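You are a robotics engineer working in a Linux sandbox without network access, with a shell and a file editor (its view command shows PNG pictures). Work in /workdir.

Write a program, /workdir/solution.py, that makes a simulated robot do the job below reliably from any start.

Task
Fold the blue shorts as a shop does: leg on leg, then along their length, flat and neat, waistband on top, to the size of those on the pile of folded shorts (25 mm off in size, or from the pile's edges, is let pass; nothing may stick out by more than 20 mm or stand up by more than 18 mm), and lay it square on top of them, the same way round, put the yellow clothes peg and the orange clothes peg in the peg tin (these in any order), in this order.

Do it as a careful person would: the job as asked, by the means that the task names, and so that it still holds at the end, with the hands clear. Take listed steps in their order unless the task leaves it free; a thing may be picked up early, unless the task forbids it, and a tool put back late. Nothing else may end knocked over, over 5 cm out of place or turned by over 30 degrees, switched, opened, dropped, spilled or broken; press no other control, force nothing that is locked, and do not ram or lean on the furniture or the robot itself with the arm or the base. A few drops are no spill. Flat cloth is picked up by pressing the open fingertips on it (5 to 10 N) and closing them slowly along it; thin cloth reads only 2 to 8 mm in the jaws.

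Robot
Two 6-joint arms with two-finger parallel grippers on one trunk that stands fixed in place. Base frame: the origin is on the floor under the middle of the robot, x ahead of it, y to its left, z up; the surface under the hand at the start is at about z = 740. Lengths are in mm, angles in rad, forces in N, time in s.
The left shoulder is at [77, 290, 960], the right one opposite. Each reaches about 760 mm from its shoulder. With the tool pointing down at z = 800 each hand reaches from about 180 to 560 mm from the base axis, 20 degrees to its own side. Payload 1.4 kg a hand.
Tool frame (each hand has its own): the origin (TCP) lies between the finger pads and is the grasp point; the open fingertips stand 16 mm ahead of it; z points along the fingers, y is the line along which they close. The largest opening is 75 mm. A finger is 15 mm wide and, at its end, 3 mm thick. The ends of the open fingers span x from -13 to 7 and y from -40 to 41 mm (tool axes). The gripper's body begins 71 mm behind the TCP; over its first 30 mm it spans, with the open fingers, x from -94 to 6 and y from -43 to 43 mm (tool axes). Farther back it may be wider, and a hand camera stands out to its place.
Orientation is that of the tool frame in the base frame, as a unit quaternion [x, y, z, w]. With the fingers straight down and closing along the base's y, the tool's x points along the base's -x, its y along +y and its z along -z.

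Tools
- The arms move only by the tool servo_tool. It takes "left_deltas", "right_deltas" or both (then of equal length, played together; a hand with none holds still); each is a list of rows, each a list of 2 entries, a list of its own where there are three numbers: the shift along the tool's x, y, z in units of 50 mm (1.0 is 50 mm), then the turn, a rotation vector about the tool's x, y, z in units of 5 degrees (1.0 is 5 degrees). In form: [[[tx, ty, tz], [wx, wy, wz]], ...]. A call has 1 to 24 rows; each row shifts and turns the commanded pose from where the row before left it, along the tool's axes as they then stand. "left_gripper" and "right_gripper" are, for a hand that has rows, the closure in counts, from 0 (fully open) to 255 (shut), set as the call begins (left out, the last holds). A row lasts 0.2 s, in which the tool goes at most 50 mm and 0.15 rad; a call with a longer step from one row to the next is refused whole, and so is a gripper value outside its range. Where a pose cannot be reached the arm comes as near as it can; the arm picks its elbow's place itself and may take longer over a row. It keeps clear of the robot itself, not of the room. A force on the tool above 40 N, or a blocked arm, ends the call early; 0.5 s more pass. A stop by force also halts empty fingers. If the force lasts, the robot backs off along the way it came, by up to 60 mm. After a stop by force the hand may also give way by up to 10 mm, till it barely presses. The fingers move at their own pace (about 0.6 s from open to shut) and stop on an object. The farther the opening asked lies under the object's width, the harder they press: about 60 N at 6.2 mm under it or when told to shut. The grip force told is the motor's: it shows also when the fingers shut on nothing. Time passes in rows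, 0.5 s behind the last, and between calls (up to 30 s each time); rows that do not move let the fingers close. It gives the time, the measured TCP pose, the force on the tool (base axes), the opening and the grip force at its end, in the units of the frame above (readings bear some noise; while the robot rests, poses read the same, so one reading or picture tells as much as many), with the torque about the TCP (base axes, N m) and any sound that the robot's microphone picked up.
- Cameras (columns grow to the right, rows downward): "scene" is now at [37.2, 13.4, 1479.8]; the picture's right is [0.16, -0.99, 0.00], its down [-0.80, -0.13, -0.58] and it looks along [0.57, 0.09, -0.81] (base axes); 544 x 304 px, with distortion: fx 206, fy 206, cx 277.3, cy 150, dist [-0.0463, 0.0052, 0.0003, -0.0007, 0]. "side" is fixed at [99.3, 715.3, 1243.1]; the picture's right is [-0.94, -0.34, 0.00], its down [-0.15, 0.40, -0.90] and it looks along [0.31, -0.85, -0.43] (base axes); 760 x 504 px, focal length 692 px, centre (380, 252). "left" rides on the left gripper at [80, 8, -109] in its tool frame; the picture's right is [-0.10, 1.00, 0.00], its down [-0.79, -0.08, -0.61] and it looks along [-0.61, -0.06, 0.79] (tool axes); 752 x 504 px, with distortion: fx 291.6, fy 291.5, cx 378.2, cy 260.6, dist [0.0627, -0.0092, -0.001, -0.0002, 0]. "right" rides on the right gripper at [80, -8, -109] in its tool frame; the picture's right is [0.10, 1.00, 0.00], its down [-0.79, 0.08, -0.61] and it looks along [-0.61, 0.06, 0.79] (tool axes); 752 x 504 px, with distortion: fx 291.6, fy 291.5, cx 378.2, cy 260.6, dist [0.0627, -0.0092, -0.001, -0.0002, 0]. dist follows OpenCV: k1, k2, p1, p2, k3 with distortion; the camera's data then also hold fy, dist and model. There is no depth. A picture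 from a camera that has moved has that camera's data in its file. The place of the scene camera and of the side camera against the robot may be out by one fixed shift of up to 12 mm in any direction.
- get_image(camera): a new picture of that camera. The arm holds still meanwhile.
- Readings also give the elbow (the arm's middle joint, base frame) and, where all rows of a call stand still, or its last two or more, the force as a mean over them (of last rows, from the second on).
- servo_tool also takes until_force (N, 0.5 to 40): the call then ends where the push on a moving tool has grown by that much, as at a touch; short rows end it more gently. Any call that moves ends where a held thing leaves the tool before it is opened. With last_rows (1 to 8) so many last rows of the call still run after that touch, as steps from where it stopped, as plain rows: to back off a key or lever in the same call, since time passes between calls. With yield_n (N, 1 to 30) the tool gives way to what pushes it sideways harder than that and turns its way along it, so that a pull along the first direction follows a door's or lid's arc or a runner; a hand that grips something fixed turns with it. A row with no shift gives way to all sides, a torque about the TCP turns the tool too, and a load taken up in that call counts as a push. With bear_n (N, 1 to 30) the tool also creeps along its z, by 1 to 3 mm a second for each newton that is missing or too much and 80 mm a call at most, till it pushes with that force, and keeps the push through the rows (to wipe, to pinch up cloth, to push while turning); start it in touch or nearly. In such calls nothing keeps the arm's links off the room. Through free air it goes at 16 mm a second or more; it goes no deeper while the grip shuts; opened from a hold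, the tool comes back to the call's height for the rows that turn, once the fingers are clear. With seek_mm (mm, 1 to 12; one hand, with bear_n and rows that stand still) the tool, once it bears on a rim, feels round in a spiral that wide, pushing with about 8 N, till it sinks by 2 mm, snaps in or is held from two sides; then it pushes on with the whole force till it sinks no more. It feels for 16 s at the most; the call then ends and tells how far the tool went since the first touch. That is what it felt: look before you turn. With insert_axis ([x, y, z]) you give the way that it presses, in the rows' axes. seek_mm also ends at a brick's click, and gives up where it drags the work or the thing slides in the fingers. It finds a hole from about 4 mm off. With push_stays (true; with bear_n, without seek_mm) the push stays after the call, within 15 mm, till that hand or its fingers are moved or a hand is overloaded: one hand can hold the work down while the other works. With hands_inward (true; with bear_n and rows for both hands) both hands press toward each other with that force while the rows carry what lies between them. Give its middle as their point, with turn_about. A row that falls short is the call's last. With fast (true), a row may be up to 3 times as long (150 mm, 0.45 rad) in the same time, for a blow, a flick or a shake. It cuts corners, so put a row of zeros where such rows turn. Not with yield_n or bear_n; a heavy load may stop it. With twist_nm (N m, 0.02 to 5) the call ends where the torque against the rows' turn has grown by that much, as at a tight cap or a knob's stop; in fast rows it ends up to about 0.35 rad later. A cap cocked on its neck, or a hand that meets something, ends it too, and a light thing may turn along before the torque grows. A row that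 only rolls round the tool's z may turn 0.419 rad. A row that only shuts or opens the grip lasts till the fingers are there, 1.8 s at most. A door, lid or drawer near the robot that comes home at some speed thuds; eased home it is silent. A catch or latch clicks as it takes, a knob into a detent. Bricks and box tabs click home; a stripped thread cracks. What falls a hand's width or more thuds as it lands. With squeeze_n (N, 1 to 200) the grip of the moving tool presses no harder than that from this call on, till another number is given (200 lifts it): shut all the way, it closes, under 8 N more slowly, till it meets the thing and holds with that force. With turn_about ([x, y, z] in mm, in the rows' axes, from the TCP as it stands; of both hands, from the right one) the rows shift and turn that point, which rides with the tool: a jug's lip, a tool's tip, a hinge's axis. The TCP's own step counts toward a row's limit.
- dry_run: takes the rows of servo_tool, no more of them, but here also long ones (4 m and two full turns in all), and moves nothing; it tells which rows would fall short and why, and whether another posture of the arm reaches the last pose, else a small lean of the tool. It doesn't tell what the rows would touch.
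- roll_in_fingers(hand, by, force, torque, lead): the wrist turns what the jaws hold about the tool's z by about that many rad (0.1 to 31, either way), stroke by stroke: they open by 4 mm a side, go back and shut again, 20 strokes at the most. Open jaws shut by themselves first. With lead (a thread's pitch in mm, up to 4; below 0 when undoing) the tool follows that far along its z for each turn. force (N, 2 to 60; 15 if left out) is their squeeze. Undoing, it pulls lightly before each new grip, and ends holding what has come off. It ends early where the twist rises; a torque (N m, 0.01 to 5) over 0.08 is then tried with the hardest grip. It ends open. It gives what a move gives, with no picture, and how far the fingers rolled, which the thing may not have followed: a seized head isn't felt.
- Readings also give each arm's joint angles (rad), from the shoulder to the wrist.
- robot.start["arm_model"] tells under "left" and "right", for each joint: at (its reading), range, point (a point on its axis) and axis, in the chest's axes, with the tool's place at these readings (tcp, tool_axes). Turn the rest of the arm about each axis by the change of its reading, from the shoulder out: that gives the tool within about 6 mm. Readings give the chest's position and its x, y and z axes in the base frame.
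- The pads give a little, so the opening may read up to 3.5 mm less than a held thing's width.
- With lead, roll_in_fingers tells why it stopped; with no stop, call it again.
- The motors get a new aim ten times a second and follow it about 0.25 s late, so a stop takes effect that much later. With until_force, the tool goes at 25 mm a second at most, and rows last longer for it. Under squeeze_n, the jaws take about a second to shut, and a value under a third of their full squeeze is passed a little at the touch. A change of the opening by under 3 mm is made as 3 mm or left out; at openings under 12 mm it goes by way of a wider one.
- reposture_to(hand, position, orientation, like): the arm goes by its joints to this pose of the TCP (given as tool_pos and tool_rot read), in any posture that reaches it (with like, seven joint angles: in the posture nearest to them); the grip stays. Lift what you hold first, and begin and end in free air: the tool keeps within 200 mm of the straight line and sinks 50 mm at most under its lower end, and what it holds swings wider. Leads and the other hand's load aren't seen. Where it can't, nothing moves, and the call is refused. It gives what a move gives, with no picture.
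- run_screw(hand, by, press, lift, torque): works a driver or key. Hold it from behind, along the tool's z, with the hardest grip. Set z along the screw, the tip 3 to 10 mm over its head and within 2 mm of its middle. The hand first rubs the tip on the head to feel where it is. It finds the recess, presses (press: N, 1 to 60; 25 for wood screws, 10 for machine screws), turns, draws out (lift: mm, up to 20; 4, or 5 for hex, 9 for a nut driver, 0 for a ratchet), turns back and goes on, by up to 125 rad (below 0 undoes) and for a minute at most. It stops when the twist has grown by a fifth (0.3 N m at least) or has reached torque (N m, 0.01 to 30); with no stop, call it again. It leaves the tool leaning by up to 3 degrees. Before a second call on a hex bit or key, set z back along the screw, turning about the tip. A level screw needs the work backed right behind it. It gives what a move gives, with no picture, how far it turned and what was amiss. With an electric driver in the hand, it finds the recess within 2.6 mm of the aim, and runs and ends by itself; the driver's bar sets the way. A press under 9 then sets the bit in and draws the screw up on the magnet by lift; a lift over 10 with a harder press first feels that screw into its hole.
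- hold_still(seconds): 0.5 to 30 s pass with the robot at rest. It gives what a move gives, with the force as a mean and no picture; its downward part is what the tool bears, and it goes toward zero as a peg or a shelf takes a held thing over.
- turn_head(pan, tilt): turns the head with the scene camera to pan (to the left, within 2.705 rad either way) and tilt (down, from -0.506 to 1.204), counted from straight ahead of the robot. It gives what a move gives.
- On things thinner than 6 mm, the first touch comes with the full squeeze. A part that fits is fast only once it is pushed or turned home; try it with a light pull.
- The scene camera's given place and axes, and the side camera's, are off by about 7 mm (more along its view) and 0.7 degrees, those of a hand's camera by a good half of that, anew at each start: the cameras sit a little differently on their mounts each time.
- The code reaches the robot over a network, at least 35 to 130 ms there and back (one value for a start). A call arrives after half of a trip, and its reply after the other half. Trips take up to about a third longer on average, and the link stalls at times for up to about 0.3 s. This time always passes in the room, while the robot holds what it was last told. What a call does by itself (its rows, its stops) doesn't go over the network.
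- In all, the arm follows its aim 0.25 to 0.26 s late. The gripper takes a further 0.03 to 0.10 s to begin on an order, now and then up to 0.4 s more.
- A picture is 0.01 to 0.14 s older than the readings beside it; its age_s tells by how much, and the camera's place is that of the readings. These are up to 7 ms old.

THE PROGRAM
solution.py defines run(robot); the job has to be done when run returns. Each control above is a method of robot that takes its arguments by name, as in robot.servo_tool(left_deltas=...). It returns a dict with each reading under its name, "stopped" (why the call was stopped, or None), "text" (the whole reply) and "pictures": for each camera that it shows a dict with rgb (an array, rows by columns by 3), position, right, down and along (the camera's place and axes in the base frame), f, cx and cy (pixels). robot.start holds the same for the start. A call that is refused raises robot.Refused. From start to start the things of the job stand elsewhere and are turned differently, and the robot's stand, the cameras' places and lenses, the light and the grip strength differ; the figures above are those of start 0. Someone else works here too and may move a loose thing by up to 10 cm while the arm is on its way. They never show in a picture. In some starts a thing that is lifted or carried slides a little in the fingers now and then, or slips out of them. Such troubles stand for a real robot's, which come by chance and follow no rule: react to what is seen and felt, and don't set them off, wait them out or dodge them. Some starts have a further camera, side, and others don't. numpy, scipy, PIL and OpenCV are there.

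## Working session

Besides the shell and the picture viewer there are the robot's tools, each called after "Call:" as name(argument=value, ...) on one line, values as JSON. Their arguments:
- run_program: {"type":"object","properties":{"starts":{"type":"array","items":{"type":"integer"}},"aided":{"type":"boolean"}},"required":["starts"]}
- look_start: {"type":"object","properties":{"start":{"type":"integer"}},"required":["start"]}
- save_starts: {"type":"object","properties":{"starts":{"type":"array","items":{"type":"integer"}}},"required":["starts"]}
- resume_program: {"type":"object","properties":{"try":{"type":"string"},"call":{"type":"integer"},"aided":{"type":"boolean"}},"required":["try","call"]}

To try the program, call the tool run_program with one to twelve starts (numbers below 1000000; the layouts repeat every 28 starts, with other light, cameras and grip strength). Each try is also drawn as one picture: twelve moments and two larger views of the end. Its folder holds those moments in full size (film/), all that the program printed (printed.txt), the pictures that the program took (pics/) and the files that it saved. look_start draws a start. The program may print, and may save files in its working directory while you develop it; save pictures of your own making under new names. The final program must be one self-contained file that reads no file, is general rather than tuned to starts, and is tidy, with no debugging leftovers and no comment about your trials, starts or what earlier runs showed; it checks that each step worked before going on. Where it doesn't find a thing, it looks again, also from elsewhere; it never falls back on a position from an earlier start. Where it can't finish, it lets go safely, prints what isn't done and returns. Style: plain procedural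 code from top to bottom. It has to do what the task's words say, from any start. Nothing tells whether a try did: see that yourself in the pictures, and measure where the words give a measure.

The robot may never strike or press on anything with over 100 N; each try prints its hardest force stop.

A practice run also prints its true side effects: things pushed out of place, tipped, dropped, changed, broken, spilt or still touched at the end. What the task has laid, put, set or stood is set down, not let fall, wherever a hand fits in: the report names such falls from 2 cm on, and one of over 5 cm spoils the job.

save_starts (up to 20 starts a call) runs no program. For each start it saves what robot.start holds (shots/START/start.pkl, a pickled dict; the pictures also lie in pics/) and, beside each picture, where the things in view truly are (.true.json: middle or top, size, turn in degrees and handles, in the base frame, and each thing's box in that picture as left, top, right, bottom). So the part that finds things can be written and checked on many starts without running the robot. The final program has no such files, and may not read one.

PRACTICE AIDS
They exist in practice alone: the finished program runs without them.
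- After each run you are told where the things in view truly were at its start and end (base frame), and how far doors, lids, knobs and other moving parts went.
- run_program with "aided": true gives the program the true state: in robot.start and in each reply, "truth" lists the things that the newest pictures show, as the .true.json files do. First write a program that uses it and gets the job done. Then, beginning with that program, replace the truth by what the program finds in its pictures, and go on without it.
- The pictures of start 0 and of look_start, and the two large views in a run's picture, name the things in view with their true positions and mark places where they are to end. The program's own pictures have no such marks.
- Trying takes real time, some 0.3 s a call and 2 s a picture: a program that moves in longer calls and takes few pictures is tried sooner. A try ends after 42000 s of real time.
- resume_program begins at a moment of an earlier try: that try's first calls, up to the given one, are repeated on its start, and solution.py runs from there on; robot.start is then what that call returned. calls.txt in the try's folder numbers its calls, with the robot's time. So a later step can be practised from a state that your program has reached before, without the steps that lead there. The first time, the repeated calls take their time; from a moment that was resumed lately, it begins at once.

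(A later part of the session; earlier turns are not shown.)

```bash
cd /workdir; cat dev/devtail.py; echo ------; cat dev/e17.py; echo -----; ls runs/022_start430; cat runs/022_start430/printed.txt | head -50; for f in top.py half.py seq.py reg.py mont.py res.py mt.sh summ.sh ff.sh; do echo "== $f"; cat dev/$f; done
```

```text
# ---- development logging
import traceback,re
np.set_printoptions(precision=1,suppress=True,linewidth=200)
def print(*a):
    with open('log.txt','a') as f: f.write(' '.join(str(x) for x in a)+'\n')
def _st(tag,hands=HANDS):
    r=state['reading']
    print(tag,'t=%.0f'%r['time_s'],*[f"| {h[0]} {fingertips(h).round().astype(int)} d={(read(h)[0]-state['aim'][h][0]).round().astype(int)} Fz={r[h+'_wrist_force'][2]:.0f} w={opening(h)}" for h in hands])
def _truth(name='blue shorts'):
    return next((t for t in state.get('truth') or [] if t['name']==name and 'centre' in t),None)
def look(camera):
    r=state['robot'].get_image(camera=camera); state['truth']=r.get('truth')
    for t in r.get('truth') or []:
        if t['name']=='folded red shorts' and 'centre' in t: state['tpile']=np.array([*point((*t['centre'][:2],t['yaw']+90),-139,158,0)[:2],t['yaw']+90])
    return corrected(r['pictures'][camera],camera)
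def _rep(tag,frame=None,full=False):
    t=_truth()
    if t is None: return
    c=np.array(t['own_corners']+[t['neck']]); f=state.get('tpile') if frame is None else frame
    if f is not None: print('   ',tag,'top',t['top_z'],np.c_[within(f,c),c[:,2]].round().astype(int).tolist())
    if f is not None and full:
        c=np.array(t['corners']+[t['centre']]); print('        box',np.c_[within(f,c),c[:,2]].round().astype(int).tolist(),t.get('lies_open'),{k:v for k,v in t.items() if k not in ('name','centre','corners','top_z','own_corners','neck','box','lies_open')})
def _wrap(name,after):
    f=globals()[name]
    def g(*a,**k):
        r=f(*a,**k); after(r,*a); return r
    globals()[name]=g
_wrap('locate_hand',lambda r,h,*a:print('  locate',h,a[0],r,state['hand error'][h][0].round(),Rotation.from_matrix(state['hand error'][h][1]).as_rotvec(degrees=True)))
_wrap('align_hand_camera',lambda r,h:print('  mount',state['camera error'][h]))
_wrap('survey_flat_shorts',lambda r:(print('flat',r),_rep('true',np.zeros(3))))
_wrap('press',lambda r,p,*a:(_st('press',list(p)),[look(h) for h in p if PRESSPICS]))
_wrap('pinch',lambda r,h:_st('pinch',h))
_wrap('find_halved_shorts',lambda r,p:(print('halved',r and r[0],'scene err',state['camera error']['scene']),_rep('true',np.zeros(3))))
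_wrap('find_pile',lambda r,p:print('pile',r and r[0],'true',state.get('tpile')))
_wrap('lift_halved_shorts',lambda r,p:(_st('hang'),print('  grips',np.array(list(state['grips'].values())))))
_wrap('allow_for_sag',lambda r,p,a:_st('sag'))
_wrap('blue_over_pile',lambda r,p:_rep('REP',full=True))
_wrap('held_peg_middle',lambda r,*a:print('  held middle %.0f'%r))
_wrap('pick_up_peg',lambda r,c,p:_st(f'pick {c} {p} {r}',[RIGHT]))
_wrap('set_peg_in_tin',lambda r,c,t,*a:print('  set',r,t,*[np.array((_truth(n) or {}).get('centre',[0])) for n in (c+' clothes peg','peg tin')]))
_follow=follow
def follow(*a,**k):
    t0=state['reading']['time_s']; r=_follow(*a,**k); x=state['reading']['text']
    if 'out of reach' in x: print('   !!',x[max(0,x.find('out of reach')-12):][:230].split('\n')[0],[np.round(apart(state['aim'][h],read(h)),2).tolist() for h in HANDS])
    elif max(apart(state['aim'][h],read(h))[0] for h in a[0])>55: print('   ??',[np.round(apart(state['aim'][h],read(h)),2).tolist() for h in HANDS],[l[:160] for l in x.split('\n') if not re.match(r'(time_s|left_|right_|chest|head|left joints|right joints)',l)][:3])
    return r
_wrap('set_fingers',lambda r,h,w:_st('release',h) if w==22 else None)
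_run=run
def run(robot):
    try: _run(robot); _st('end',[])
    except Exception: print(traceback.format_exc())
PRESSPICS=False
------


# ---- experiment
PEGX=[325,370,286,245,272,318,296,345,211,256,377,382,371,308,344,283,346,293,399,347,321,351,304,313,353,426,354,326]
def layout():
    t=next((t for t in state['robot'].start.get('truth') or [] if t['name']=='yellow clothes peg' and 'centre' in t),None)
    return 0 if t is None else int(np.argmin(abs(np.array(PEGX)-t['centre'][0])))
def snap(tag,cams=('left',)):
    for c in cams:
        r=state['robot'].get_image(camera=c); state['truth']=r.get('truth')
    t=_truth(); f=state['frame']; p=fingertips(LEFT)
    if t is None: return
    c=np.array(t['own_corners']); print('  #',tag,np.r_[within(f,p),p[2]].round().astype(int).tolist(),'w',opening(LEFT),np.c_[within(state['F'],c),c[:,2]].round().astype(int).tolist())
def _F(r,*a):
    t=_truth(); state['F']=np.array([*np.array(t['own_corners'])[:2,:2].mean(0),0]); state['frame']=r
_wrap('survey_flat_shorts',_F)
_ph=pinch_hem
def pinch_hem(frame,rot):
    global pinch
    p=pinch; roll=ROLLS[layout()%len(ROLLS)]; print('ROLL',roll)
    def q(h): p(h); snap('shut')
    pinch=q
    try: return _ph(frame,rot@turn('x',roll))
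    finally: pinch=p
_sm=smooth_hem
def smooth_hem(*a):
    snap('ear'); _sm(*a); snap('flat')
ROLLS=(-1,1.5)
-----
calls.txt
film
film.png
log.txt
pics
printed.txt
solution.py
== top.py
"""top.py out run which cols res starts... : top views in the true pile frame of the scene pictures; which = 'last', or 'm' (each measure while holding)"""
import sys,glob,re,numpy as np,cv2,cam,sol as S
def info(run,s):
    t=open(f'/workdir/runs/{run}_start{s}/log.txt').read()
    m=re.findall(r'^pile \[(.*?)\] true',t,re.M); pile=np.array(m[0].split(),float)
    m=re.search(r'scene err \[(.*?)\]',t); err=np.array(m.group(1).split(),float)
    return pile,err,t
def view(f,pile,err,res=1.0,z=790,area=(-80,380,-400,80)):
    p=cam.loadpic(f); p['position']=p['position']+err; p['axes']=np.array([p['right'],p['down'],p['along']]); p['rgb']=p['rgb'].astype(np.float32)
    im=np.nan_to_num(S.top_view(p,z,area,res,pile)[0])[::-1,::-1].clip(0,255).astype(np.uint8).copy()
    pts=np.array([((area[3]-v)/res,(area[1]-u)/res) for u,v in S.PILE]).round().astype(np.int32)
    for a in pts: cv2.circle(im,tuple(map(int,a)),2,(255,255,0),-1)
    return im
def tile(out,ims,cols):
    while len(ims)%cols: ims.append(np.zeros_like(ims[0]))
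    cam.save(out,np.vstack([np.hstack(ims[i:i+cols]) for i in range(0,len(ims),cols)]))
def scenes(run,s): return sorted(glob.glob(f'/workdir/runs/{run}_start{s}/pics/*_scene.png'))
if __name__=='__main__':
    out,run,which,cols,res=sys.argv[1:6]; ims=[]
    for s in sys.argv[6:]:
        pile,err,t=info(run,s); fs=scenes(run,s)
        if which=='last': fs=fs[-1:]
        else: fs=[fs[int(k)] for k in which.split(',')]
        for f in fs:
            im=view(f,pile,err,float(res)); cv2.putText(im,s+' '+f.split('/')[-1][:3],(4,16),0,0.6,(255,255,0),2); ims.append(im)
    tile(out,ims,int(cols))
== half.py
"""half.py out run cols res starts: top views of the shorts after the first fold"""
import sys,re,glob,numpy as np,cv2,cam,top,sol as S
def halved(run,s):
    t=open(f'/workdir/runs/{run}_start{s}/log.txt').read()
    fr=np.array(re.search(r'^flat \[(.*?)\]',t,re.M).group(1).split(),float)
    fs=sorted(glob.glob(f'/workdir/runs/{run}_start{s}/pics/*.png')); fs=[f for f in fs if '/000_' not in f]
    k=next(i for i,f in enumerate(fs) if 'left' in f); k=next(i for i in range(k,len(fs)) if 'scene' in fs[i])
    return fr,fs[k],[f for f in fs[:k] if 'left' in f]
if __name__=='__main__':
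    out,run,cols,res=sys.argv[1:5]; ims=[]
    for s in sys.argv[5:]:
        fr,f,_=halved(run,s); p=cam.loadpic(f); p['axes']=np.array([p['right'],p['down'],p['along']]); p['rgb']=p['rgb'].astype(np.float32)
        im=S.top_view(p,748,(-50,520,-370,50),float(res),fr)[0][::-1,::-1]; im=np.nan_to_num(im); g=np.median(im[...,1])
        im=((im/g-1)*1.8*120+120).clip(0,255).astype(np.uint8).copy(); cv2.putText(im,s,(4,16),0,0.6,(255,255,0),2); ims.append(im)
    top.tile(out,ims,int(cols))
== seq.py
"""seq.py out cols res dirs... : top views (frame from the log's 'flat') of every scene picture after the 000 ones"""
import sys,re,glob,numpy as np,cv2,cam,top,sol as S
def tv(f,fr,res,lab,area=(-50,520,-370,60)):
    p=cam.loadpic(f); p['axes']=np.array([p['right'],p['down'],p['along']]); p['rgb']=p['rgb'].astype(np.float32)
    im=S.top_view(p,748,area,float(res),fr)[0][::-1,::-1]; im=np.nan_to_num(im); g=np.median(im[...,1])
    im=((im/g-1)*1.8*120+120).clip(0,255).astype(np.uint8).copy(); cv2.putText(im,lab,(4,16),0,0.55,(255,255,0),2); return im
if __name__=='__main__':
    out,cols,res,n=sys.argv[1:5]; ims=[]
    for d in sys.argv[5:]:
        t=open(f'/workdir/runs/{d}/log.txt').read(); fr=np.array(re.search(r'^flat \[(.*?)\]',t,re.M).group(1).split(),float)
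        fs=[f for f in sorted(glob.glob(f'/workdir/runs/{d}/pics/*_scene.png')) if '/000_' not in f][-int(n):]
        ims+=[tv(f,fr,res,d.replace('_start',' ')+' '+f[-13:-10],*( [(-50,520,-370,330)] if 'W' in out else [])) for f in fs]
    top.tile(out,ims,int(cols))
== reg.py
"""perception regression on the first head view of aided runs and on the end views"""
import sys,glob,re,numpy as np,cam,top,sol as S,warnings
from multiprocessing import Pool
warnings.simplefilter('ignore')
def one(d):
    S.state['camera error']={c:np.zeros(3) for c in ('scene','left','right')}
    s=int(d.split('start')[1]); T=cam.truth(s%28); fs=sorted(glob.glob(d+'/pics/*_scene.png'))
    if len(fs)<2: return ''
    p=S.corrected(cam.loadpic(fs[1]),'scene'); o=f'{d[-13:]:14s}'
    c=np.array(T['blue shorts']['own_corners'])[:2,:2].mean(0); r=S.find_flat_shorts(p)
    if r is None: return o+' NO SHORTS'
    e=r[0][:2]-c; o+=f' e={e.round()} h={r[0][2]:.1f} s={r[1]:.3f}'
    def cmp(n,f):
        t=T.get(n)
        if f is None: return ' NONE:'+n
        if t is None: return ' -'
        if 'shorts' in n: f=S.point(f[0],139,-158,0)
        x=f[:2]-t['centre'][:2]-e; return f' {x.round().astype(int)}'+('!!' if np.linalg.norm(x)>25 else '')
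    o+=cmp('folded red shorts',S.find_pile(p))+cmp('peg tin',S.find_tin(p))+''.join(cmp(k+' clothes peg',S.find_peg(p,k)) for k in ('yellow','orange'))
    return o
if __name__=='__main__':
    R=Pool(4).map(one,sorted(sum([glob.glob(f'/workdir/runs/{a}_start*') for a in sys.argv[1:]],[])))
    print(len(R),'runs'); print('\n'.join(r for r in R if '!!' in r or 'NO' in r)); print('\n'.join(R[-12:]))
== mont.py
import sys,cv2,numpy as np,glob,os
# usage: mont.py out cols width files...
out,cols,w=sys.argv[1],int(sys.argv[2]),int(sys.argv[3]); ims=[]
for f in sys.argv[4:]:
    im=cv2.imread(f); h=int(w*0.667)
    s=min(w/im.shape[1],h/im.shape[0]); im=cv2.resize(im,None,fx=s,fy=s,interpolation=cv2.INTER_AREA if s<1 else cv2.INTER_CUBIC)
    c=np.zeros((h,w,3),np.uint8); c[:min(h,im.shape[0]),:min(w,im.shape[1])]=im[:h,:w]
    cv2.putText(c,os.path.basename(f)[:-4],(4,16),0,0.55,(0,0,255),2); ims.append(c)
while len(ims)%cols: ims.append(np.zeros_like(ims[0]))
cv2.imwrite(f'/workdir/view/{out}.png',np.vstack([np.hstack(ims[i:i+cols]) for i in range(0,len(ims),cols)]))
== res.py


# ---- resume harness: state just after the hem pinch
RES={21:dict(frame=[263.6,220.1,1.1],e=[([4,26,-10],[1.2,2,-4.8]),([0,1,-6],[0.8,1,-4.2])],d=[11,2,10],u=36),
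     31:dict(frame=[269.8,223.6,0],e=[([4,15,-4],[-0.1,0.5,3.7]),([3,-5,1],[-2.2,1.2,1.9])],d=[6,2,17],u=36),
     26:dict(frame=[204.5,265.5,0.6],e=[([-5,20,-4],[-0.6,2.1,-4.6]),([-7,-3,-6],[-1.3,0.3,-4.1])],d=[6,5,12],u=36)}
def resume(robot):
    state.update({'robot': robot, 'reading': robot.start, 'head': HEAD_VIEWS[0],
                  'camera error': {camera: np.zeros(3) for camera in ('scene', *HANDS)},
                  'hand error': {hand: (np.zeros(3), np.eye(3)) for hand in HANDS}})
    state['aim'] = {hand: read(hand) for hand in HANDS}
    R=RES[min(RES,key=lambda k:abs(k-robot.start['time_s']))]
    frame=np.array(R['frame']); errors=[(np.array(a,float),Rotation.from_rotvec(b,degrees=True).as_matrix()) for a,b in R['e']]
    tilt = next((t for t in (0, 10, 15, 20, 25) if reachable(LEFT, (point(frame, 45, -300, 790), downward(frame[2] - 90, t)), 500)), 30)
    state['hand error'][LEFT]=errors[1]
    state['aim'][LEFT]=(read(LEFT)[0]-R['d'], as_read(LEFT,(0,downward(frame[2]+90,tilt)@turn('x',-2)))[1])
    print('flat',frame); print('tilt',tilt)
    return frame,errors,R['u'],tilt
def snap(tag,frame,cams=('scene',)):
    for c in cams:
        try: r=state['robot'].get_image(camera=c); state['truth']=r.get('truth')
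        except Exception: pass
    _st(tag,[LEFT]); _rep(tag,frame)
def run(robot):
    try: trial(*resume(robot))
    except Exception: print(traceback.format_exc())
== mt.sh
mkdir -p /tmp/mock; cd /tmp/mock; python - "$@" <<'P'
import sys; sys.path.insert(0,'/workdir/dev')
import m2
for i in sys.argv[1:]: m2.go(int(i),'/workdir/solution.py')
P
== summ.sh
run=$1; shift; pat=$1; shift
for s in "$@"; do echo "== $s ($((s%28)))"; grep -E "$pat" /workdir/runs/${run}_start$s/log.txt | cut -c1-${W:-150} | sed 's/, /,/g; s/  */ /g'; done
== ff.sh
run=$1; shift
for s in "$@"; do f=/workdir/runs/${run}_start$s/log.txt; python - $f $s <<'P'
import sys,re,ast
t=open(sys.argv[1]).read(); o=[sys.argv[2],'L%d'%(int(sys.argv[2])%28)]+re.findall(r'ROLL \S+',t)
o.append('w='+','.join(re.findall(r'# shut \[.*?\] w (\S+)',t)))
for tag in ('ear','flat'):
    for m in re.findall(r'# '+tag+r' \[.*?\] w \S+ (\[.*\])',t):
        c=ast.literal_eval(m); o.append(f'{tag}: low {c[0][0]},{c[0][1]} hem {c[1][0]-c[0][0]:+},{c[1][1]-c[0][1]:+} z{c[1][2]} waist {c[2][0]-c[3][0]:+},{c[2][1]-c[3][1]:+} |')
print(*o)
P
done
```

```bash
cd /workdir; for s in 430 436; do echo "=== $s"; cut -c1-260 runs/022_start$s/log.txt; done
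```

```text
=== 430
flat [297.7 175.5   0.1]
    true top 757.0 [[315, -157, 746], [315, 477, 746], [795, 358, 747], [794, -35, 750], [795, 160, 743]]
  mount [-2.6 -1.8  0. ]
  locate left blue True [-22.  16.   3.] [-1.9  1.2 -1.6]
  locate left blue True [-15.  12.   8.] [ 2.   0.2 -3.3]
ROLL -1
press t=17 | l [324 457 750] d=[11 -4 25] Fz=24 w=53.7
pinch t=19 | l [343 461 750] d=[29  0 25] Fz=20 w=8.2
  # shut [46, 286, 750] w 8.2 [[1, -318, 745], [46, 316, 746], [477, 201, 745], [478, -193, 749]]
  # ear [37, -300, 792] w 30.3 [[1, -320, 742], [29, -328, 768], [466, -212, 746], [477, -187, 747]]
   !! ] [[0.0, 0.0], [4.63, 0.02]]
   !! ] [[0.0, 0.0], [4.63, 0.02]]
press t=37 | l [ 382 -125  801] d=[0 0 0] Fz=2 w=18.4
press t=45 | l [ 360 -122  749] d=[-4  3 19] Fz=10 w=17.7
  # flat [15, -283, 759] w 75.1 [[10, -332, 742], [-2, -344, 751], [468, -212, 743], [478, -187, 747]]
pile [ 533.4 -151.4    3. ] true [ 535.9 -154.5    3. ]
halved [306.4 139.3   1.4] scene err [ 18.8 -14.1 -13.3]
    true top 766.0 [[325, -172, 742], [313, -184, 751], [783, -52, 743], [793, -27, 747], [781, 138, 764]]
  locate left red True [-21.  22.   5.] [-5.8 -4.6 -1.4]
  locate right red True [-17.  15.   6.] [5.3 0.8 2.3]
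  locate left blue True [ 0.  1. -0.] [-2.6 -1.2 -1.6]
  locate right blue True [-10.  23.   1.] [ 6.   0.4 -0.7]
press t=66 | l [505 109 745] d=[ 0 -1 21] Fz=11 w=74.8 | r [ 500 -114  744] d=[-5 -2 20] Fz=6 w=75.1
pinch t=73 | l [523 104 744] d=[18 -6 20] Fz=8 w=7.8 | r [ 503 -110  745] d=[-2  2 21] Fz=6 w=6.5
hang t=77 | l [ 485    7 1068] d=[ -1  -7 -28] Fz=-5 w=7.5 | r [ 501 -223 1078] d=[ -5   4 -18] Fz=-1 w=6.1
  grips [ -27.2 -239.4]
pile None true [ 535.9 -154.5    3. ]
sag t=80 | l [ 573 -182 1095] d=[ -2  -5 -38] Fz=-3 w=7.1 | r [ 581 -388 1121] d=[ -5   0 -12] Fz=1 w=5.8
   !! ] [[0.0, 0.0], [0.0, 0.0]]
sag t=88 | l [ 549 -190  866] d=[ -8 -15  26] Fz=2 w=7.1 | r [ 599 -393  849] d=[31 -6 35] Fz=1 w=5.4
    REP top 882.0 [[37, -298, 772], [19, -304, 763], [98, -215, 774], [39, -181, 774], [89, -27, 773]]
        box [[1, -308, 790], [55, -303, 806], [98, -33, 777], [-10, -33, 773], [50, -136, 809]] 0.14 {}
Laid out: waistband at 118 (least -80), from -420 to 120.
sag t=93 | l [ 572 -186 1099] d=[-15 -20 -34] Fz=-4 w=6.8 | r [ 602 -383 1116] d=[  4  -6 -17] Fz=-5 w=5.4
sag t=98 | l [ 550 -178  828] d=[ -7 -14  -8] Fz=-4 w=6.8 | r [ 594 -383  829] d=[26 -7 10] Fz=-3 w=5.1
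    REP top 850.0 [[70, -278, 774], [48, -285, 773], [276, -175, 779], [272, -134, 776], [247, 15, 774]]
        box [[44, -286, 784], [276, -175, 779], [243, 21, 767], [9, -22, 834], [114, -126, 793]] 0.26 {}
Laid out: waistband at 258 (least 176), from -39 to -166.
sag t=104 | l [ 573 -185 1110] d=[-14 -19 -23] Fz=-4 w=6.8 | r [ 605 -383 1117] d=[  7  -5 -16] Fz=-4 w=5.1
sag t=110 | l [ 549 -175  816] d=[-8 -9 -9] Fz=-5 w=6.5 | r [ 594 -379  826] d=[26 -2  8] Fz=-4 w=4.4
    REP top 848.0 [[154, -273, 776], [141, -288, 773], [61, -193, 773], [-10, -150, 773], [14, -17, 774]]
        box [[52, -272, 837], [154, -273, 776], [125, 18, 792], [7, 5, 781], [91, -127, 793]] 0.18 {}
Laid out: waistband at 170 (least 158), from -420 to 120.
sag t=112 | l [ 550 -182  821] d=[ -5 -10  28] Fz=2 w=6.5 | r [ 561 -393  794] d=[29 -9 19] Fz=0 w=4.4
sag t=113 | l [ 550 -182  794] d=[ -2 -14  39] Fz=3 w=6.5 | r [ 563 -391  794] d=[ 34 -10  30] Fz=4 w=4.4
release t=120 | l [ 551 -184  793] d=[  3 -18  49] Fz=4 w=22.4 | r [ 558 -389  780] d=[ 34 -11  27] Fz=2 w=22.4
    REP top 817.0 [[153, -273, 781], [142, -288, 774], [60, -194, 773], [-11, -149, 772], [14, -18, 774]]
        box [[23, -288, 776], [142, -288, 774], [124, 17, 793], [7, 6, 779], [82, -129, 789]] 0.19 {}
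On the pile: waistband at 160 (least 152), from -420 to 120.
Not done: the blue shorts folded square on the pile
pick yellow [ 383.9 -193.5   -0.8] 744.3251933840764 t=139 | r [ 354 -210  774] d=[28 -3 -9] Fz=-3 w=15.6
  held middle 1
  set True [ 442. -284.] [ 458. -302.  775.] [ 445. -290.  765.]
Done: the yellow peg in the tin
pick orange [ 320.1 -252.5    1.2] 748.1145724448679 t=168 | r [ 307 -263  779] d=[ 27  -5 -11] Fz=-2 w=18.4
  held middle -10
  set True [ 444. -286.] [ 445. -301.  753.] [ 448. -290.  765.]
Done: the orange peg in the tin
end t=184
=== 436
flat [316.2 199.4  -0.2]
    true top 757.0 [[315, -107, 746], [315, 527, 746], [795, 408, 747], [794, 15, 750], [795, 210, 743]]
  mount [0.6 0.1 0. ]
  locate left blue True [ -1.   4. -12.] [ 0.2  1.6 -0.2]
  locate left blue True [  1. -21. -11.] [-1.5  1.3  2.5]
ROLL -1
press t=16 | l [338 482 739] d=[ 2  5 14] Fz=10 w=53.8
pinch t=20 | l [353 487 741] d=[18 10 16] Fz=8 w=4.6
  # shut [36, 288, 741] w 4.6 [[2, -318, 744], [36, 317, 748], [468, 209, 745], [475, -185, 749]]
  # ear [38, -303, 797] w 30.4 [[-1, -322, 742], [21, -332, 772], [459, -205, 749], [474, -185, 747]]
press t=34 | l [407 -95 747] d=[ 6  2 17] Fz=2 w=17.5
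press t=42 | l [375 -94 744] d=[ 4  0 14] Fz=2 w=17.7
  # flat [16, -288, 777] w 74.7 [[0, -332, 742], [5, -340, 769], [459, -208, 747], [473, -186, 747]]
pile [ 539.8 -105.1   -2.8] true [538.5 -97.9  -3. ]
halved [300.7 184.7   1.4] scene err [ 0.1  8.4 -4.1]
    true top 771.0 [[315, -122, 742], [320, -130, 769], [774, 2, 747], [788, 24, 747], [773, 190, 765]]
  locate left red True [  4.   1. -25.] [ 2.4 -1.  -0.1]
  locate right red True [  1.   9. -35.] [1.2 2.6 1.3]
  locate left blue True [-12. -10.  -9.] [ 1.   0.4 -1.9]
  locate right blue True [ -8. -10. -16.] [-3.   2.9 -1.3]
press t=61 | l [496 160 743] d=[ 6 -1 19] Fz=4 w=74.5 | r [500 -60 742] d=[ 4  6 18] Fz=4 w=75.0
pinch t=68 | l [502 157 743] d=[13 -5 19] Fz=4 w=6.8 | r [501 -61 739] d=[ 4  5 15] Fz=3 w=0.0
pinch t=76 | r [502 -60 738] d=[ 5  6 20] Fz=5 w=7.4
hang t=80 | l [ 508   58 1038] d=[-11   1 -36] Fz=-5 w=6.3 | r [ 514 -138 1062] d=[-2 11 -9] Fz=4 w=6.7
  grips [ -22.9 -237.8]
pile [ 537.9 -106.7   -2.5] true [538.5 -97.9  -3. ]
sag t=83 | l [ 630 -129 1104] d=[ -2   4 -29] Fz=-4 w=6.1 | r [ 620 -344 1134] d=[-2  4  1] Fz=2 w=3.8
sag t=89 | l [ 561 -133  811] d=[  1   0 -20] Fz=-4 w=4.9 | r [ 550 -345  789] d=[  0   2 -12] Fz=-3 w=3.6
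    REP top 828.0 [[119, -103, 773], [194, -310, 772], [277, -182, 783], [276, 58, 741], [270, 6, 794]]
        box [[194, -310, 772], [278, 68, 755], [109, 98, 750], [29, -287, 805], [143, -67, 784]] 0.36 {}
Laid out: waistband at 276 (least 258), from 67 to -178.
sag t=90 | l [ 556 -129  801] d=[ 6  0 -2] Fz=-2 w=4.9 | r [ 540 -344  785] d=[ 0  0 -9] Fz=-4 w=3.6
sag t=91 | l [ 555 -130  798] d=[10 -1 13] Fz=1 w=4.9 | r [ 540 -343  784] d=[ 0  1 -8] Fz=-2 w=3.6
release t=93 | l [ 548 -131  790] d=[ 8 -3 20] Fz=2 w=21.9 | r [ 540 -343  784] d=[ 0  1 -7] Fz=-3 w=21.7
    REP top 810.0 [[116, -102, 773], [188, -311, 774], [265, -177, 786], [274, 56, 742], [259, 9, 794]]
        box [[188, -311, 774], [278, 63, 756], [121, 107, 741], [-4, -273, 788], [136, -65, 780]] 0.38 {}
On the pile: waistband at 266 (least 248), from 63 to -174.
Not done: the blue shorts folded square on the pile
pick yellow [ 343.8 -141.2   -3.4] 746.3368876464191 t=110 | r [ 340 -122  765] d=[-3  1 -8] Fz=-2 w=19.4
  held middle -14
   !!  [[3.97, 0.02], [0.0, 0.0]]
   ?? [[3.97, 0.02], [57.66, 0.03]] []
   ?? [[4.15, 0.02], [56.54, 0.02]] []
  set True [ 422. -340.] [ 428. -345.  752.] [ 430. -335.  765.]
Done: the yellow peg in the tin
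   ?? [[4.27, 0.02], [55.53, 0.12]] []
   ?? [[4.29, 0.02], [57.06, 0.09]] []
   ?? [[4.3, 0.02], [55.43, 0.08]] []
   ?? [[4.14, 0.02], [56.86, 0.09]] []
pick orange [ 450.7 -219.3   27.3] 744.9925369818488 t=137 | r [ 448 -217  756] d=[-38  34   1] Fz=-3 w=19.6
  held middle -13
  set True [ 428. -340.] [ 428. -323.  753.] [ 431. -335.  765.]
Done: the orange peg in the tin
end t=152
```

```bash
cd /workdir; for s in 424 431; do echo "=== $s"; cut -c1-220 runs/022_start$s/log.txt; done
```

```text
=== 424
flat [216.  202.4   0.1]
    true top 757.0 [[215, -107, 746], [215, 527, 746], [695, 408, 747], [694, 15, 750], [695, 210, 743]]
  mount [ 1.  -0.6  0. ]
  locate left blue True [-4. -3.  2.] [-0.1  1.2 -5.5]
  locate left blue True [ 3. -7.  4.] [ 1.8  0.3 -5.4]
ROLL -1
press t=17 | l [239 485 745] d=[ 9  2 20] Fz=18 w=53.8
pinch t=19 | l [253 485 744] d=[23  2 19] Fz=17 w=8.0
  # shut [37, 283, 744] w 8.0 [[0, -318, 744], [37, 309, 747], [474, 203, 745], [478, -192, 749]]
  # ear [36, -293, 799] w 30.4 [[0, -321, 742], [-1, -317, 769], [462, -218, 746], [478, -192, 747]]
press t=38 | l [312 -94 751] d=[ 9 -1 21] Fz=8 w=17.4
press t=46 | l [279 -91 751] d=[ 6 -2 21] Fz=7 w=18.1
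  # flat [22, -284, 776] w 75.0 [[0, -322, 742], [-20, -318, 758], [461, -219, 746], [477, -193, 747]]
pile [ 379.5 -124.6   -1.4] true [ 373.6 -117.2   -2. ]
halved [210.3 204.   -1.7] scene err [0.7 5.1 3.5]
    true top 766.0 [[215, -112, 742], [195, -108, 758], [676, -9, 746], [692, 17, 747], [684, 183, 764]]
  locate left red True [-9. 16.  6.] [-3.9 -3.  -4.3]
  locate right red True [10.  9.  1.] [ 3.1  0.  -0.2]
  locate left blue True [-3.  2.  3.] [-1.6 -1.2 -5.4]
  locate right blue True [ 6. 13. -3.] [ 2.   0.9 -1. ]
press t=65 | l [411 166 748] d=[16 -6 24] Fz=16 w=74.8 | r [393 -54 743] d=[ 4  2 19] Fz=9 w=75.0
pinch t=71 | l [423 158 748] d=[ 28 -13  24] Fz=14 w=8.6 | r [394 -48 743] d=[ 5  7 19] Fz=10 w=7.6
hang t=75 | l [ 410   67 1065] d=[  6   3 -28] Fz=-3 w=6.7 | r [ 405 -153 1075] d=[ -3   9 -18] Fz=-4 w=6.7
  grips [ -30.4 -237.1]
pile [ 378.3 -126.6   -1.3] true [ 373.6 -117.2   -2. ]
sag t=78 | l [ 491 -152 1052] d=[ 12   5 -33] Fz=-2 w=6.5 | r [ 472 -363 1075] d=[ -2   1 -10] Fz=2 w=6.5
sag t=84 | l [ 411 -154  813] d=[ 10   5 -23] Fz=-3 w=6.3 | r [ 395 -363  807] d=[-1  3 -5] Fz=-4 w=6.3
    REP top 827.0 [[148, -333, 779], [161, -321, 768], [287, -214, 775], [310, -170, 765], [295, -24, 799]]
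        box [[0, -282, 819], [287, -214, 775], [298, -7, 790], [40, -15, 811], [131, -142, 785]] 0.32 {}
Laid out: waistband at 290 (least 280), from -2 to -206.
sag t=86 | l [ 396 -156  804] d=[16  3 -2] Fz=0 w=6.3 | r [ 390 -369  792] d=[ 3 -4  5] Fz=3 w=6.3
sag t=87 | l [ 394 -156  801] d=[18 -1 16] Fz=3 w=6.3 | r [ 388 -367  784] d=[ 5 -6  6] Fz=3 w=6.3
release t=94 | l [ 391 -162  794] d=[ 18 -10  27] Fz=4 w=22.3 | r [ 385 -362  782] d=[ 5 -4  5] Fz=3 w=22.5
    REP top 799.0 [[145, -334, 772], [160, -322, 766], [275, -209, 778], [300, -166, 774], [278, -19, 799]]
        box [[160, -322, 766], [280, -2, 788], [12, -16, 784], [-9, -293, 765], [120, -145, 781]] 0.33 {}
On the pile: waistband at 282 (least 276), from 2 to -204.
Done: the blue shorts folded square on the pile
pick yellow [ 276.2 -160.     2.1] 742.3645192248096 t=111 | r [ 250 -152  765] d=[ 0 -3 -7] Fz=-3 w=17.2
  held middle 7
  set True [ 266. -352.] [ 255. -352.  752.] [ 261. -343.  765.]
Done: the yellow peg in the tin
   ?? [[10.91, 0.04], [55.39, 0.21]] []
   ?? [[10.97, 0.04], [66.49, 0.16]] []
   ?? [[10.97, 0.04], [64.07, 0.13]] []
   ?? [[11.03, 0.04], [63.29, 0.15]] []
   ?? [[11.09, 0.04], [61.35, 0.15]] []
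   ?? [[11.04, 0.04], [66.5, 0.16]] []
   ?? [[11.1, 0.04], [58.59, 0.14]] []
   ?? [[11.16, 0.04], [56.96, 0.14]] []
pick orange [ 243.4 -225.4   -9. ] 742.6937730315034 t=138 | r [ 219 -225  768] d=[-45  30  18] Fz=-3 w=17.4
   !!  [[11.16, 0.04], [0.0, 0.0]]
  held middle 30
   !!  [[11.16, 0.04], [0.0, 0.0]]
   !!  [[11.34, 0.04], [0.0, 0.0]]
   !!  [[11.34, 0.04], [0.0, 0.0]]
   !!  [[11.34, 0.04], [0.0, 0.0]]
   !!  [[11.41, 0.04], [0.0, 0.0]]
  set False [ 266. -350.] [ 198. -202.  748.] [ 261. -343.  765.]
   !!  [[11.41, 0.04], [0.0, 0.0]]
   !!  [[11.41, 0.04], [0.0, 0.0]]
   !!  [[11.48, 0.04], [0.0, 0.0]]
   !!  [[11.48, 0.04], [0.0, 0.0]]
   !!  [[11.48, 0.04], [0.0, 0.0]]
   !!  [[11.48, 0.04], [0.0, 0.0]]
   !!  [[11.54, 0.04], [0.0, 0.0]]
   !!  [[11.61, 0.04], [0.0, 0.0]]
   !!  [[11.61, 0.04], [0.0, 0.0]]
   !!  [[11.61, 0.04], [0.0, 0.0]]
   !!  [[11.61, 0.04], [0.0, 0.0]]
   !!  [[11.45, 0.04], [0.0, 0.0]]
   !!  [[11.45, 0.04], [0.0, 0.0]]
   !!  [[11.45, 0.04], [0.0, 0.0]]
   !!  [[11.45, 0.04], [0.0, 0.0]]
Not done: the orange peg in the tin (cannot find the orange peg)
   !!  [[0.0, 0.0], [0.0, 0.0]]
   !!  [[14.47, 0.04], [0.0, 0.0]]
   !!  [[14.4, 0.04], [0.0, 0.0]]
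end t=173
=== 431
flat [317.5 161.8   0.4]
    true top 757.0 [[315, -157, 746], [315, 477, 746], [795, 358, 747], [794, -35, 750], [795, 160, 743]]
  mount [2.2 0.8 0. ]
  locate left blue True [  7.  26. -14.] [-0.1  2.3 -2.7]
  locate left blue True [ -2. -10.  -5.] [-3.2  0.3  0.4]
ROLL 1.5
press t=17 | l [339 445 744] d=[ 5  4 19] Fz=18 w=54.0
pinch t=19 | l [347 447 744] d=[14  6 19] Fz=14 w=22.1
  # shut [32, 285, 744] w 22.1 [[0, -318, 745], [36, 312, 750], [475, 202, 745], [478, -192, 749]]
  # ear [37, -297, 795] w 29.8 [[1, -321, 742], [32, -327, 770], [467, -201, 754], [477, -189, 747]]
   !! ] [[0.0, 0.0], [4.24, 0.02]]
press t=34 | l [ 388 -113  744] d=[-11  12  14] Fz=8 w=17.7
press t=42 | l [ 375 -132  745] d=[-14   6  15] Fz=6 w=17.8
  # flat [18, -283, 768] w 75.0 [[13, -332, 742], [23, -341, 768], [468, -201, 753], [478, -188, 747]]
pile [ 528.2 -178.2   -2.6] true [ 528.5 -172.9   -3. ]
halved [307.4 131.9   2.1] scene err [-2.5 -8.2 -0.7]
    true top 771.0 [[328, -172, 742], [338, -181, 768], [783, -41, 753], [793, -28, 747], [781, 147, 763]]
  locate left red True [  1.  29. -10.] [1.6 2.1 0.2]
  locate right red True [ 1.  5. -2.] [ 2.6 -2.  -1.6]
  locate left blue True [-6.  1. -9.] [ 1.5  1.1 -4.6]
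  locate right blue True [ 6.  3. -4.] [ 0.2 -1.  -3. ]
press t=63 | l [496 110 744] d=[-8  1 20] Fz=9 w=74.8 | r [ 513 -113  744] d=[ 7  0 20] Fz=7 w=75.0
pinch t=69 | l [510 105 745] d=[ 6 -4 21] Fz=7 w=7.3 | r [ 511 -110  744] d=[ 5  3 20] Fz=6 w=7.3
hang t=73 | l [ 512   16 1073] d=[ -3  -7 -17] Fz=-4 w=6.9 | r [ 508 -208 1072] d=[ -4   9 -20] Fz=2 w=6.8
  grips [ -23.2 -236.3]
pile [ 529.2 -177.5   -2.7] true [ 528.5 -172.9   -3. ]
sag t=76 | l [ 576 -207 1098] d=[  1  -4 -35] Fz=-3 w=6.6 | r [ 563 -416 1121] d=[ -3   0 -12] Fz=1 w=6.8
sag t=82 | l [ 545 -197  813] d=[ -4   3 -24] Fz=-2 w=6.2 | r [ 544 -411  809] d=[ 5  2 -5] Fz=-3 w=6.5
    REP top 829.0 [[77, -313, 768], [43, -317, 780], [199, -194, 783], [208, -172, 777], [240, -18, 797]]
        box [[117, -305, 782], [241, -10, 790], [19, -11, 802], [43, -317, 780], [103, -134, 791]] 0.22 {}
Laid out: waistband at 206 (least 198), from -18 to -32.
Stopped: stopped in row 9 (left hand): the arm was blocked; the commanded pose is now the measured one
sag t=88 | l [ 573 -209 1120] d=[ -2  -3 -13] Fz=-2 w=6.1 | r [ 567 -417 1105] d=[  1   2 -28] Fz=-4 w=6.6
sag t=94 | l [ 561 -198  812] d=[12  4 -3] Fz=-3 w=4.5 | r [ 548 -412  826] d=[ 8  3 -4] Fz=-4 w=6.2
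    REP top 842.0 [[122, -318, 772], [101, -313, 769], [299, -200, 773], [310, -177, 755], [302, -18, 801]]
        box [[299, -200, 773], [305, -9, 785], [35, -12, 799], [10, -268, 815], [141, -139, 785]] 0.3 {}
Laid out: waistband at 279 (least 278), from -6 to -194.
sag t=96 | l [ 553 -200  808] d=[26  5 22] Fz=0 w=4.5 | r [ 534 -422  804] d=[12 -4 17] Fz=4 w=6.4
   ?? [[56.93, 0.15], [27.78, 0.07]] ['stops so far: 1']
sag t=97 | l [ 549 -201  805] d=[36  1 44] Fz=1 w=4.5 | r [ 533 -420  788] d=[16 -5 22] Fz=5 w=6.4
   ?? [[74.05, 0.19], [32.87, 0.08]] ['stops so far: 1']
   ?? [[68.52, 0.18], [27.25, 0.07]] ['stops so far: 1']
release t=104 | l [ 540 -203  801] d=[37 -3 58] Fz=2 w=21.3 | r [ 530 -419  782] d=[17 -6 21] Fz=4 w=22.4
    REP top 810.0 [[121, -319, 773], [100, -313, 769], [289, -202, 777], [305, -176, 765], [293, -17, 801]]
        box [[289, -202, 777], [296, -8, 785], [27, -9, 780], [-4, -280, 781], [133, -140, 783]] 0.31 {}
On the pile: waistband at 282 (least 278), from -2 to -192.
Done: the blue shorts folded square on the pile
pick yellow [ 384.6 -203.4   -9.2] 742.4783545429003 t=121 | r [ 366 -197  762] d=[ 3 -7 -8] Fz=-3 w=17.2
  held middle -2
  set True [ 408. -394.] [ 411. -392.  752.] [ 405. -388.  765.]
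Done: the yellow peg in the tin
pick orange [ 404.2 -273.1   24.8] 742.0095942066675 t=147 | r [ 381 -275  763] d=[ 2 -4 -6] Fz=-3 w=16.9
  held middle -0
  set True [ 406. -394.] [ 402. -370.  753.] [ 405. -388.  765.]
Done: the orange peg in the tin
end t=160
```

```bash
cd /workdir; ls runs/022_start424/pics | grep png | tr '\n' ' '; echo; ls runs/022_start424/film; tail -75 runs/022_start424/calls.txt | cut -c1-170
```

```text
000_left.png 000_right.png 000_scene.png 000_side.png 003_scene.png 004_scene.png 005_scene.png 008_left.png 013_left.png 018_left.png 024_left.png 033_left.png 051_left.png 054_scene.png 055_scene.png 058_left.png 059_right.png 063_left.png 064_right.png 072_scene.png 079_scene.png 089_scene.png 090_scene.png 091_scene.png 092_scene.png 095_right.png 097_right.png 106_right.png 113_right.png 118_scene.png 119_scene.png 120_scene.png 123_right.png 125_right.png 133_right.png 143_right.png 148_scene.png 151_scene.png 155_scene.png 156_scene.png 158_scene.png 161_scene.png 165_scene.png 169_scene.png 
00_0s.png
01_9s.png
02_34s.png
03_54s.png
04_75s.png
05_99s.png
06_100s.png
07_118s.png
08_126s.png
09_151s.png
10_158s.png
11_173s.png
82 102.3 s get_image
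83 103.5 s servo_tool
84 103.6 s get_image
85 104.6 s servo_tool
86 105.5 s servo_tool
87 107.1 s servo_tool
88 110.1 s servo_tool
89 111.3 s servo_tool
90 113.3 s servo_tool
91 113.4 s get_image
92 115.6 s servo_tool
93 118.0 s servo_tool
94 119.4 s servo_tool
95 121.0 s servo_tool
96 122.4 s servo_tool
97 122.5 s get_image
98 123.6 s servo_tool
99 124.6 s servo_tool
100 125.4 s servo_tool
101 125.5 s get_image
102 125.9 s get_image
103 126.0 s get_image
104 127.7 s servo_tool
105 128.5 s servo_tool
106 128.6 s get_image
107 129.7 s servo_tool
108 129.8 s get_image
109 131.4 s servo_tool
110 132.6 s servo_tool
111 134.2 s servo_tool
112 136.7 s servo_tool
113 137.9 s servo_tool
114 139.1 s servo_tool
115 139.2 s get_image
116 140.2 s servo_tool
117 141.0 s servo_tool
118 141.8 s servo_tool
119 142.6 s servo_tool
120 144.4 s servo_tool
121 145.4 s servo_tool
122 147.1 s servo_tool
123 148.4 s servo_tool
124 148.5 s get_image
125 149.3 s servo_tool
126 150.2 s servo_tool
127 151.0 s servo_tool
128 151.1 s get_image
129 152.2 s servo_tool
130 153.0 s servo_tool
131 153.1 s get_image
132 154.1 s servo_tool
133 154.9 s servo_tool
134 156.4 s turn_head
135 156.5 s get_image
136 156.9 s get_image
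137 158.3 s turn_head
138 158.4 s get_image
139 159.4 s servo_tool
140 160.2 s servo_tool
141 160.3 s get_image
142 161.2 s servo_tool
143 162.0 s servo_tool
144 163.5 s turn_head
145 163.6 s get_image
146 164.5 s servo_tool
147 165.3 s servo_tool
148 167.0 s turn_head
149 167.1 s get_image
150 168.0 s servo_tool
151 168.8 s servo_tool
152 169.6 s servo_tool
153 170.7 s servo_tool
154 171.5 s servo_tool
155 172.3 s servo_tool
156 173.2 s servo_tool
```

```bash
cd /workdir/runs/022_start424; python ../../dev/mont.py a 3 560 pics/120_scene.png pics/123_right.png pics/125_right.png pics/133_right.png pics/143_right.png pics/148_scene.png film/08_126s.png film/09_151s.png film/11_173s.png
```

```text
(no output)
```

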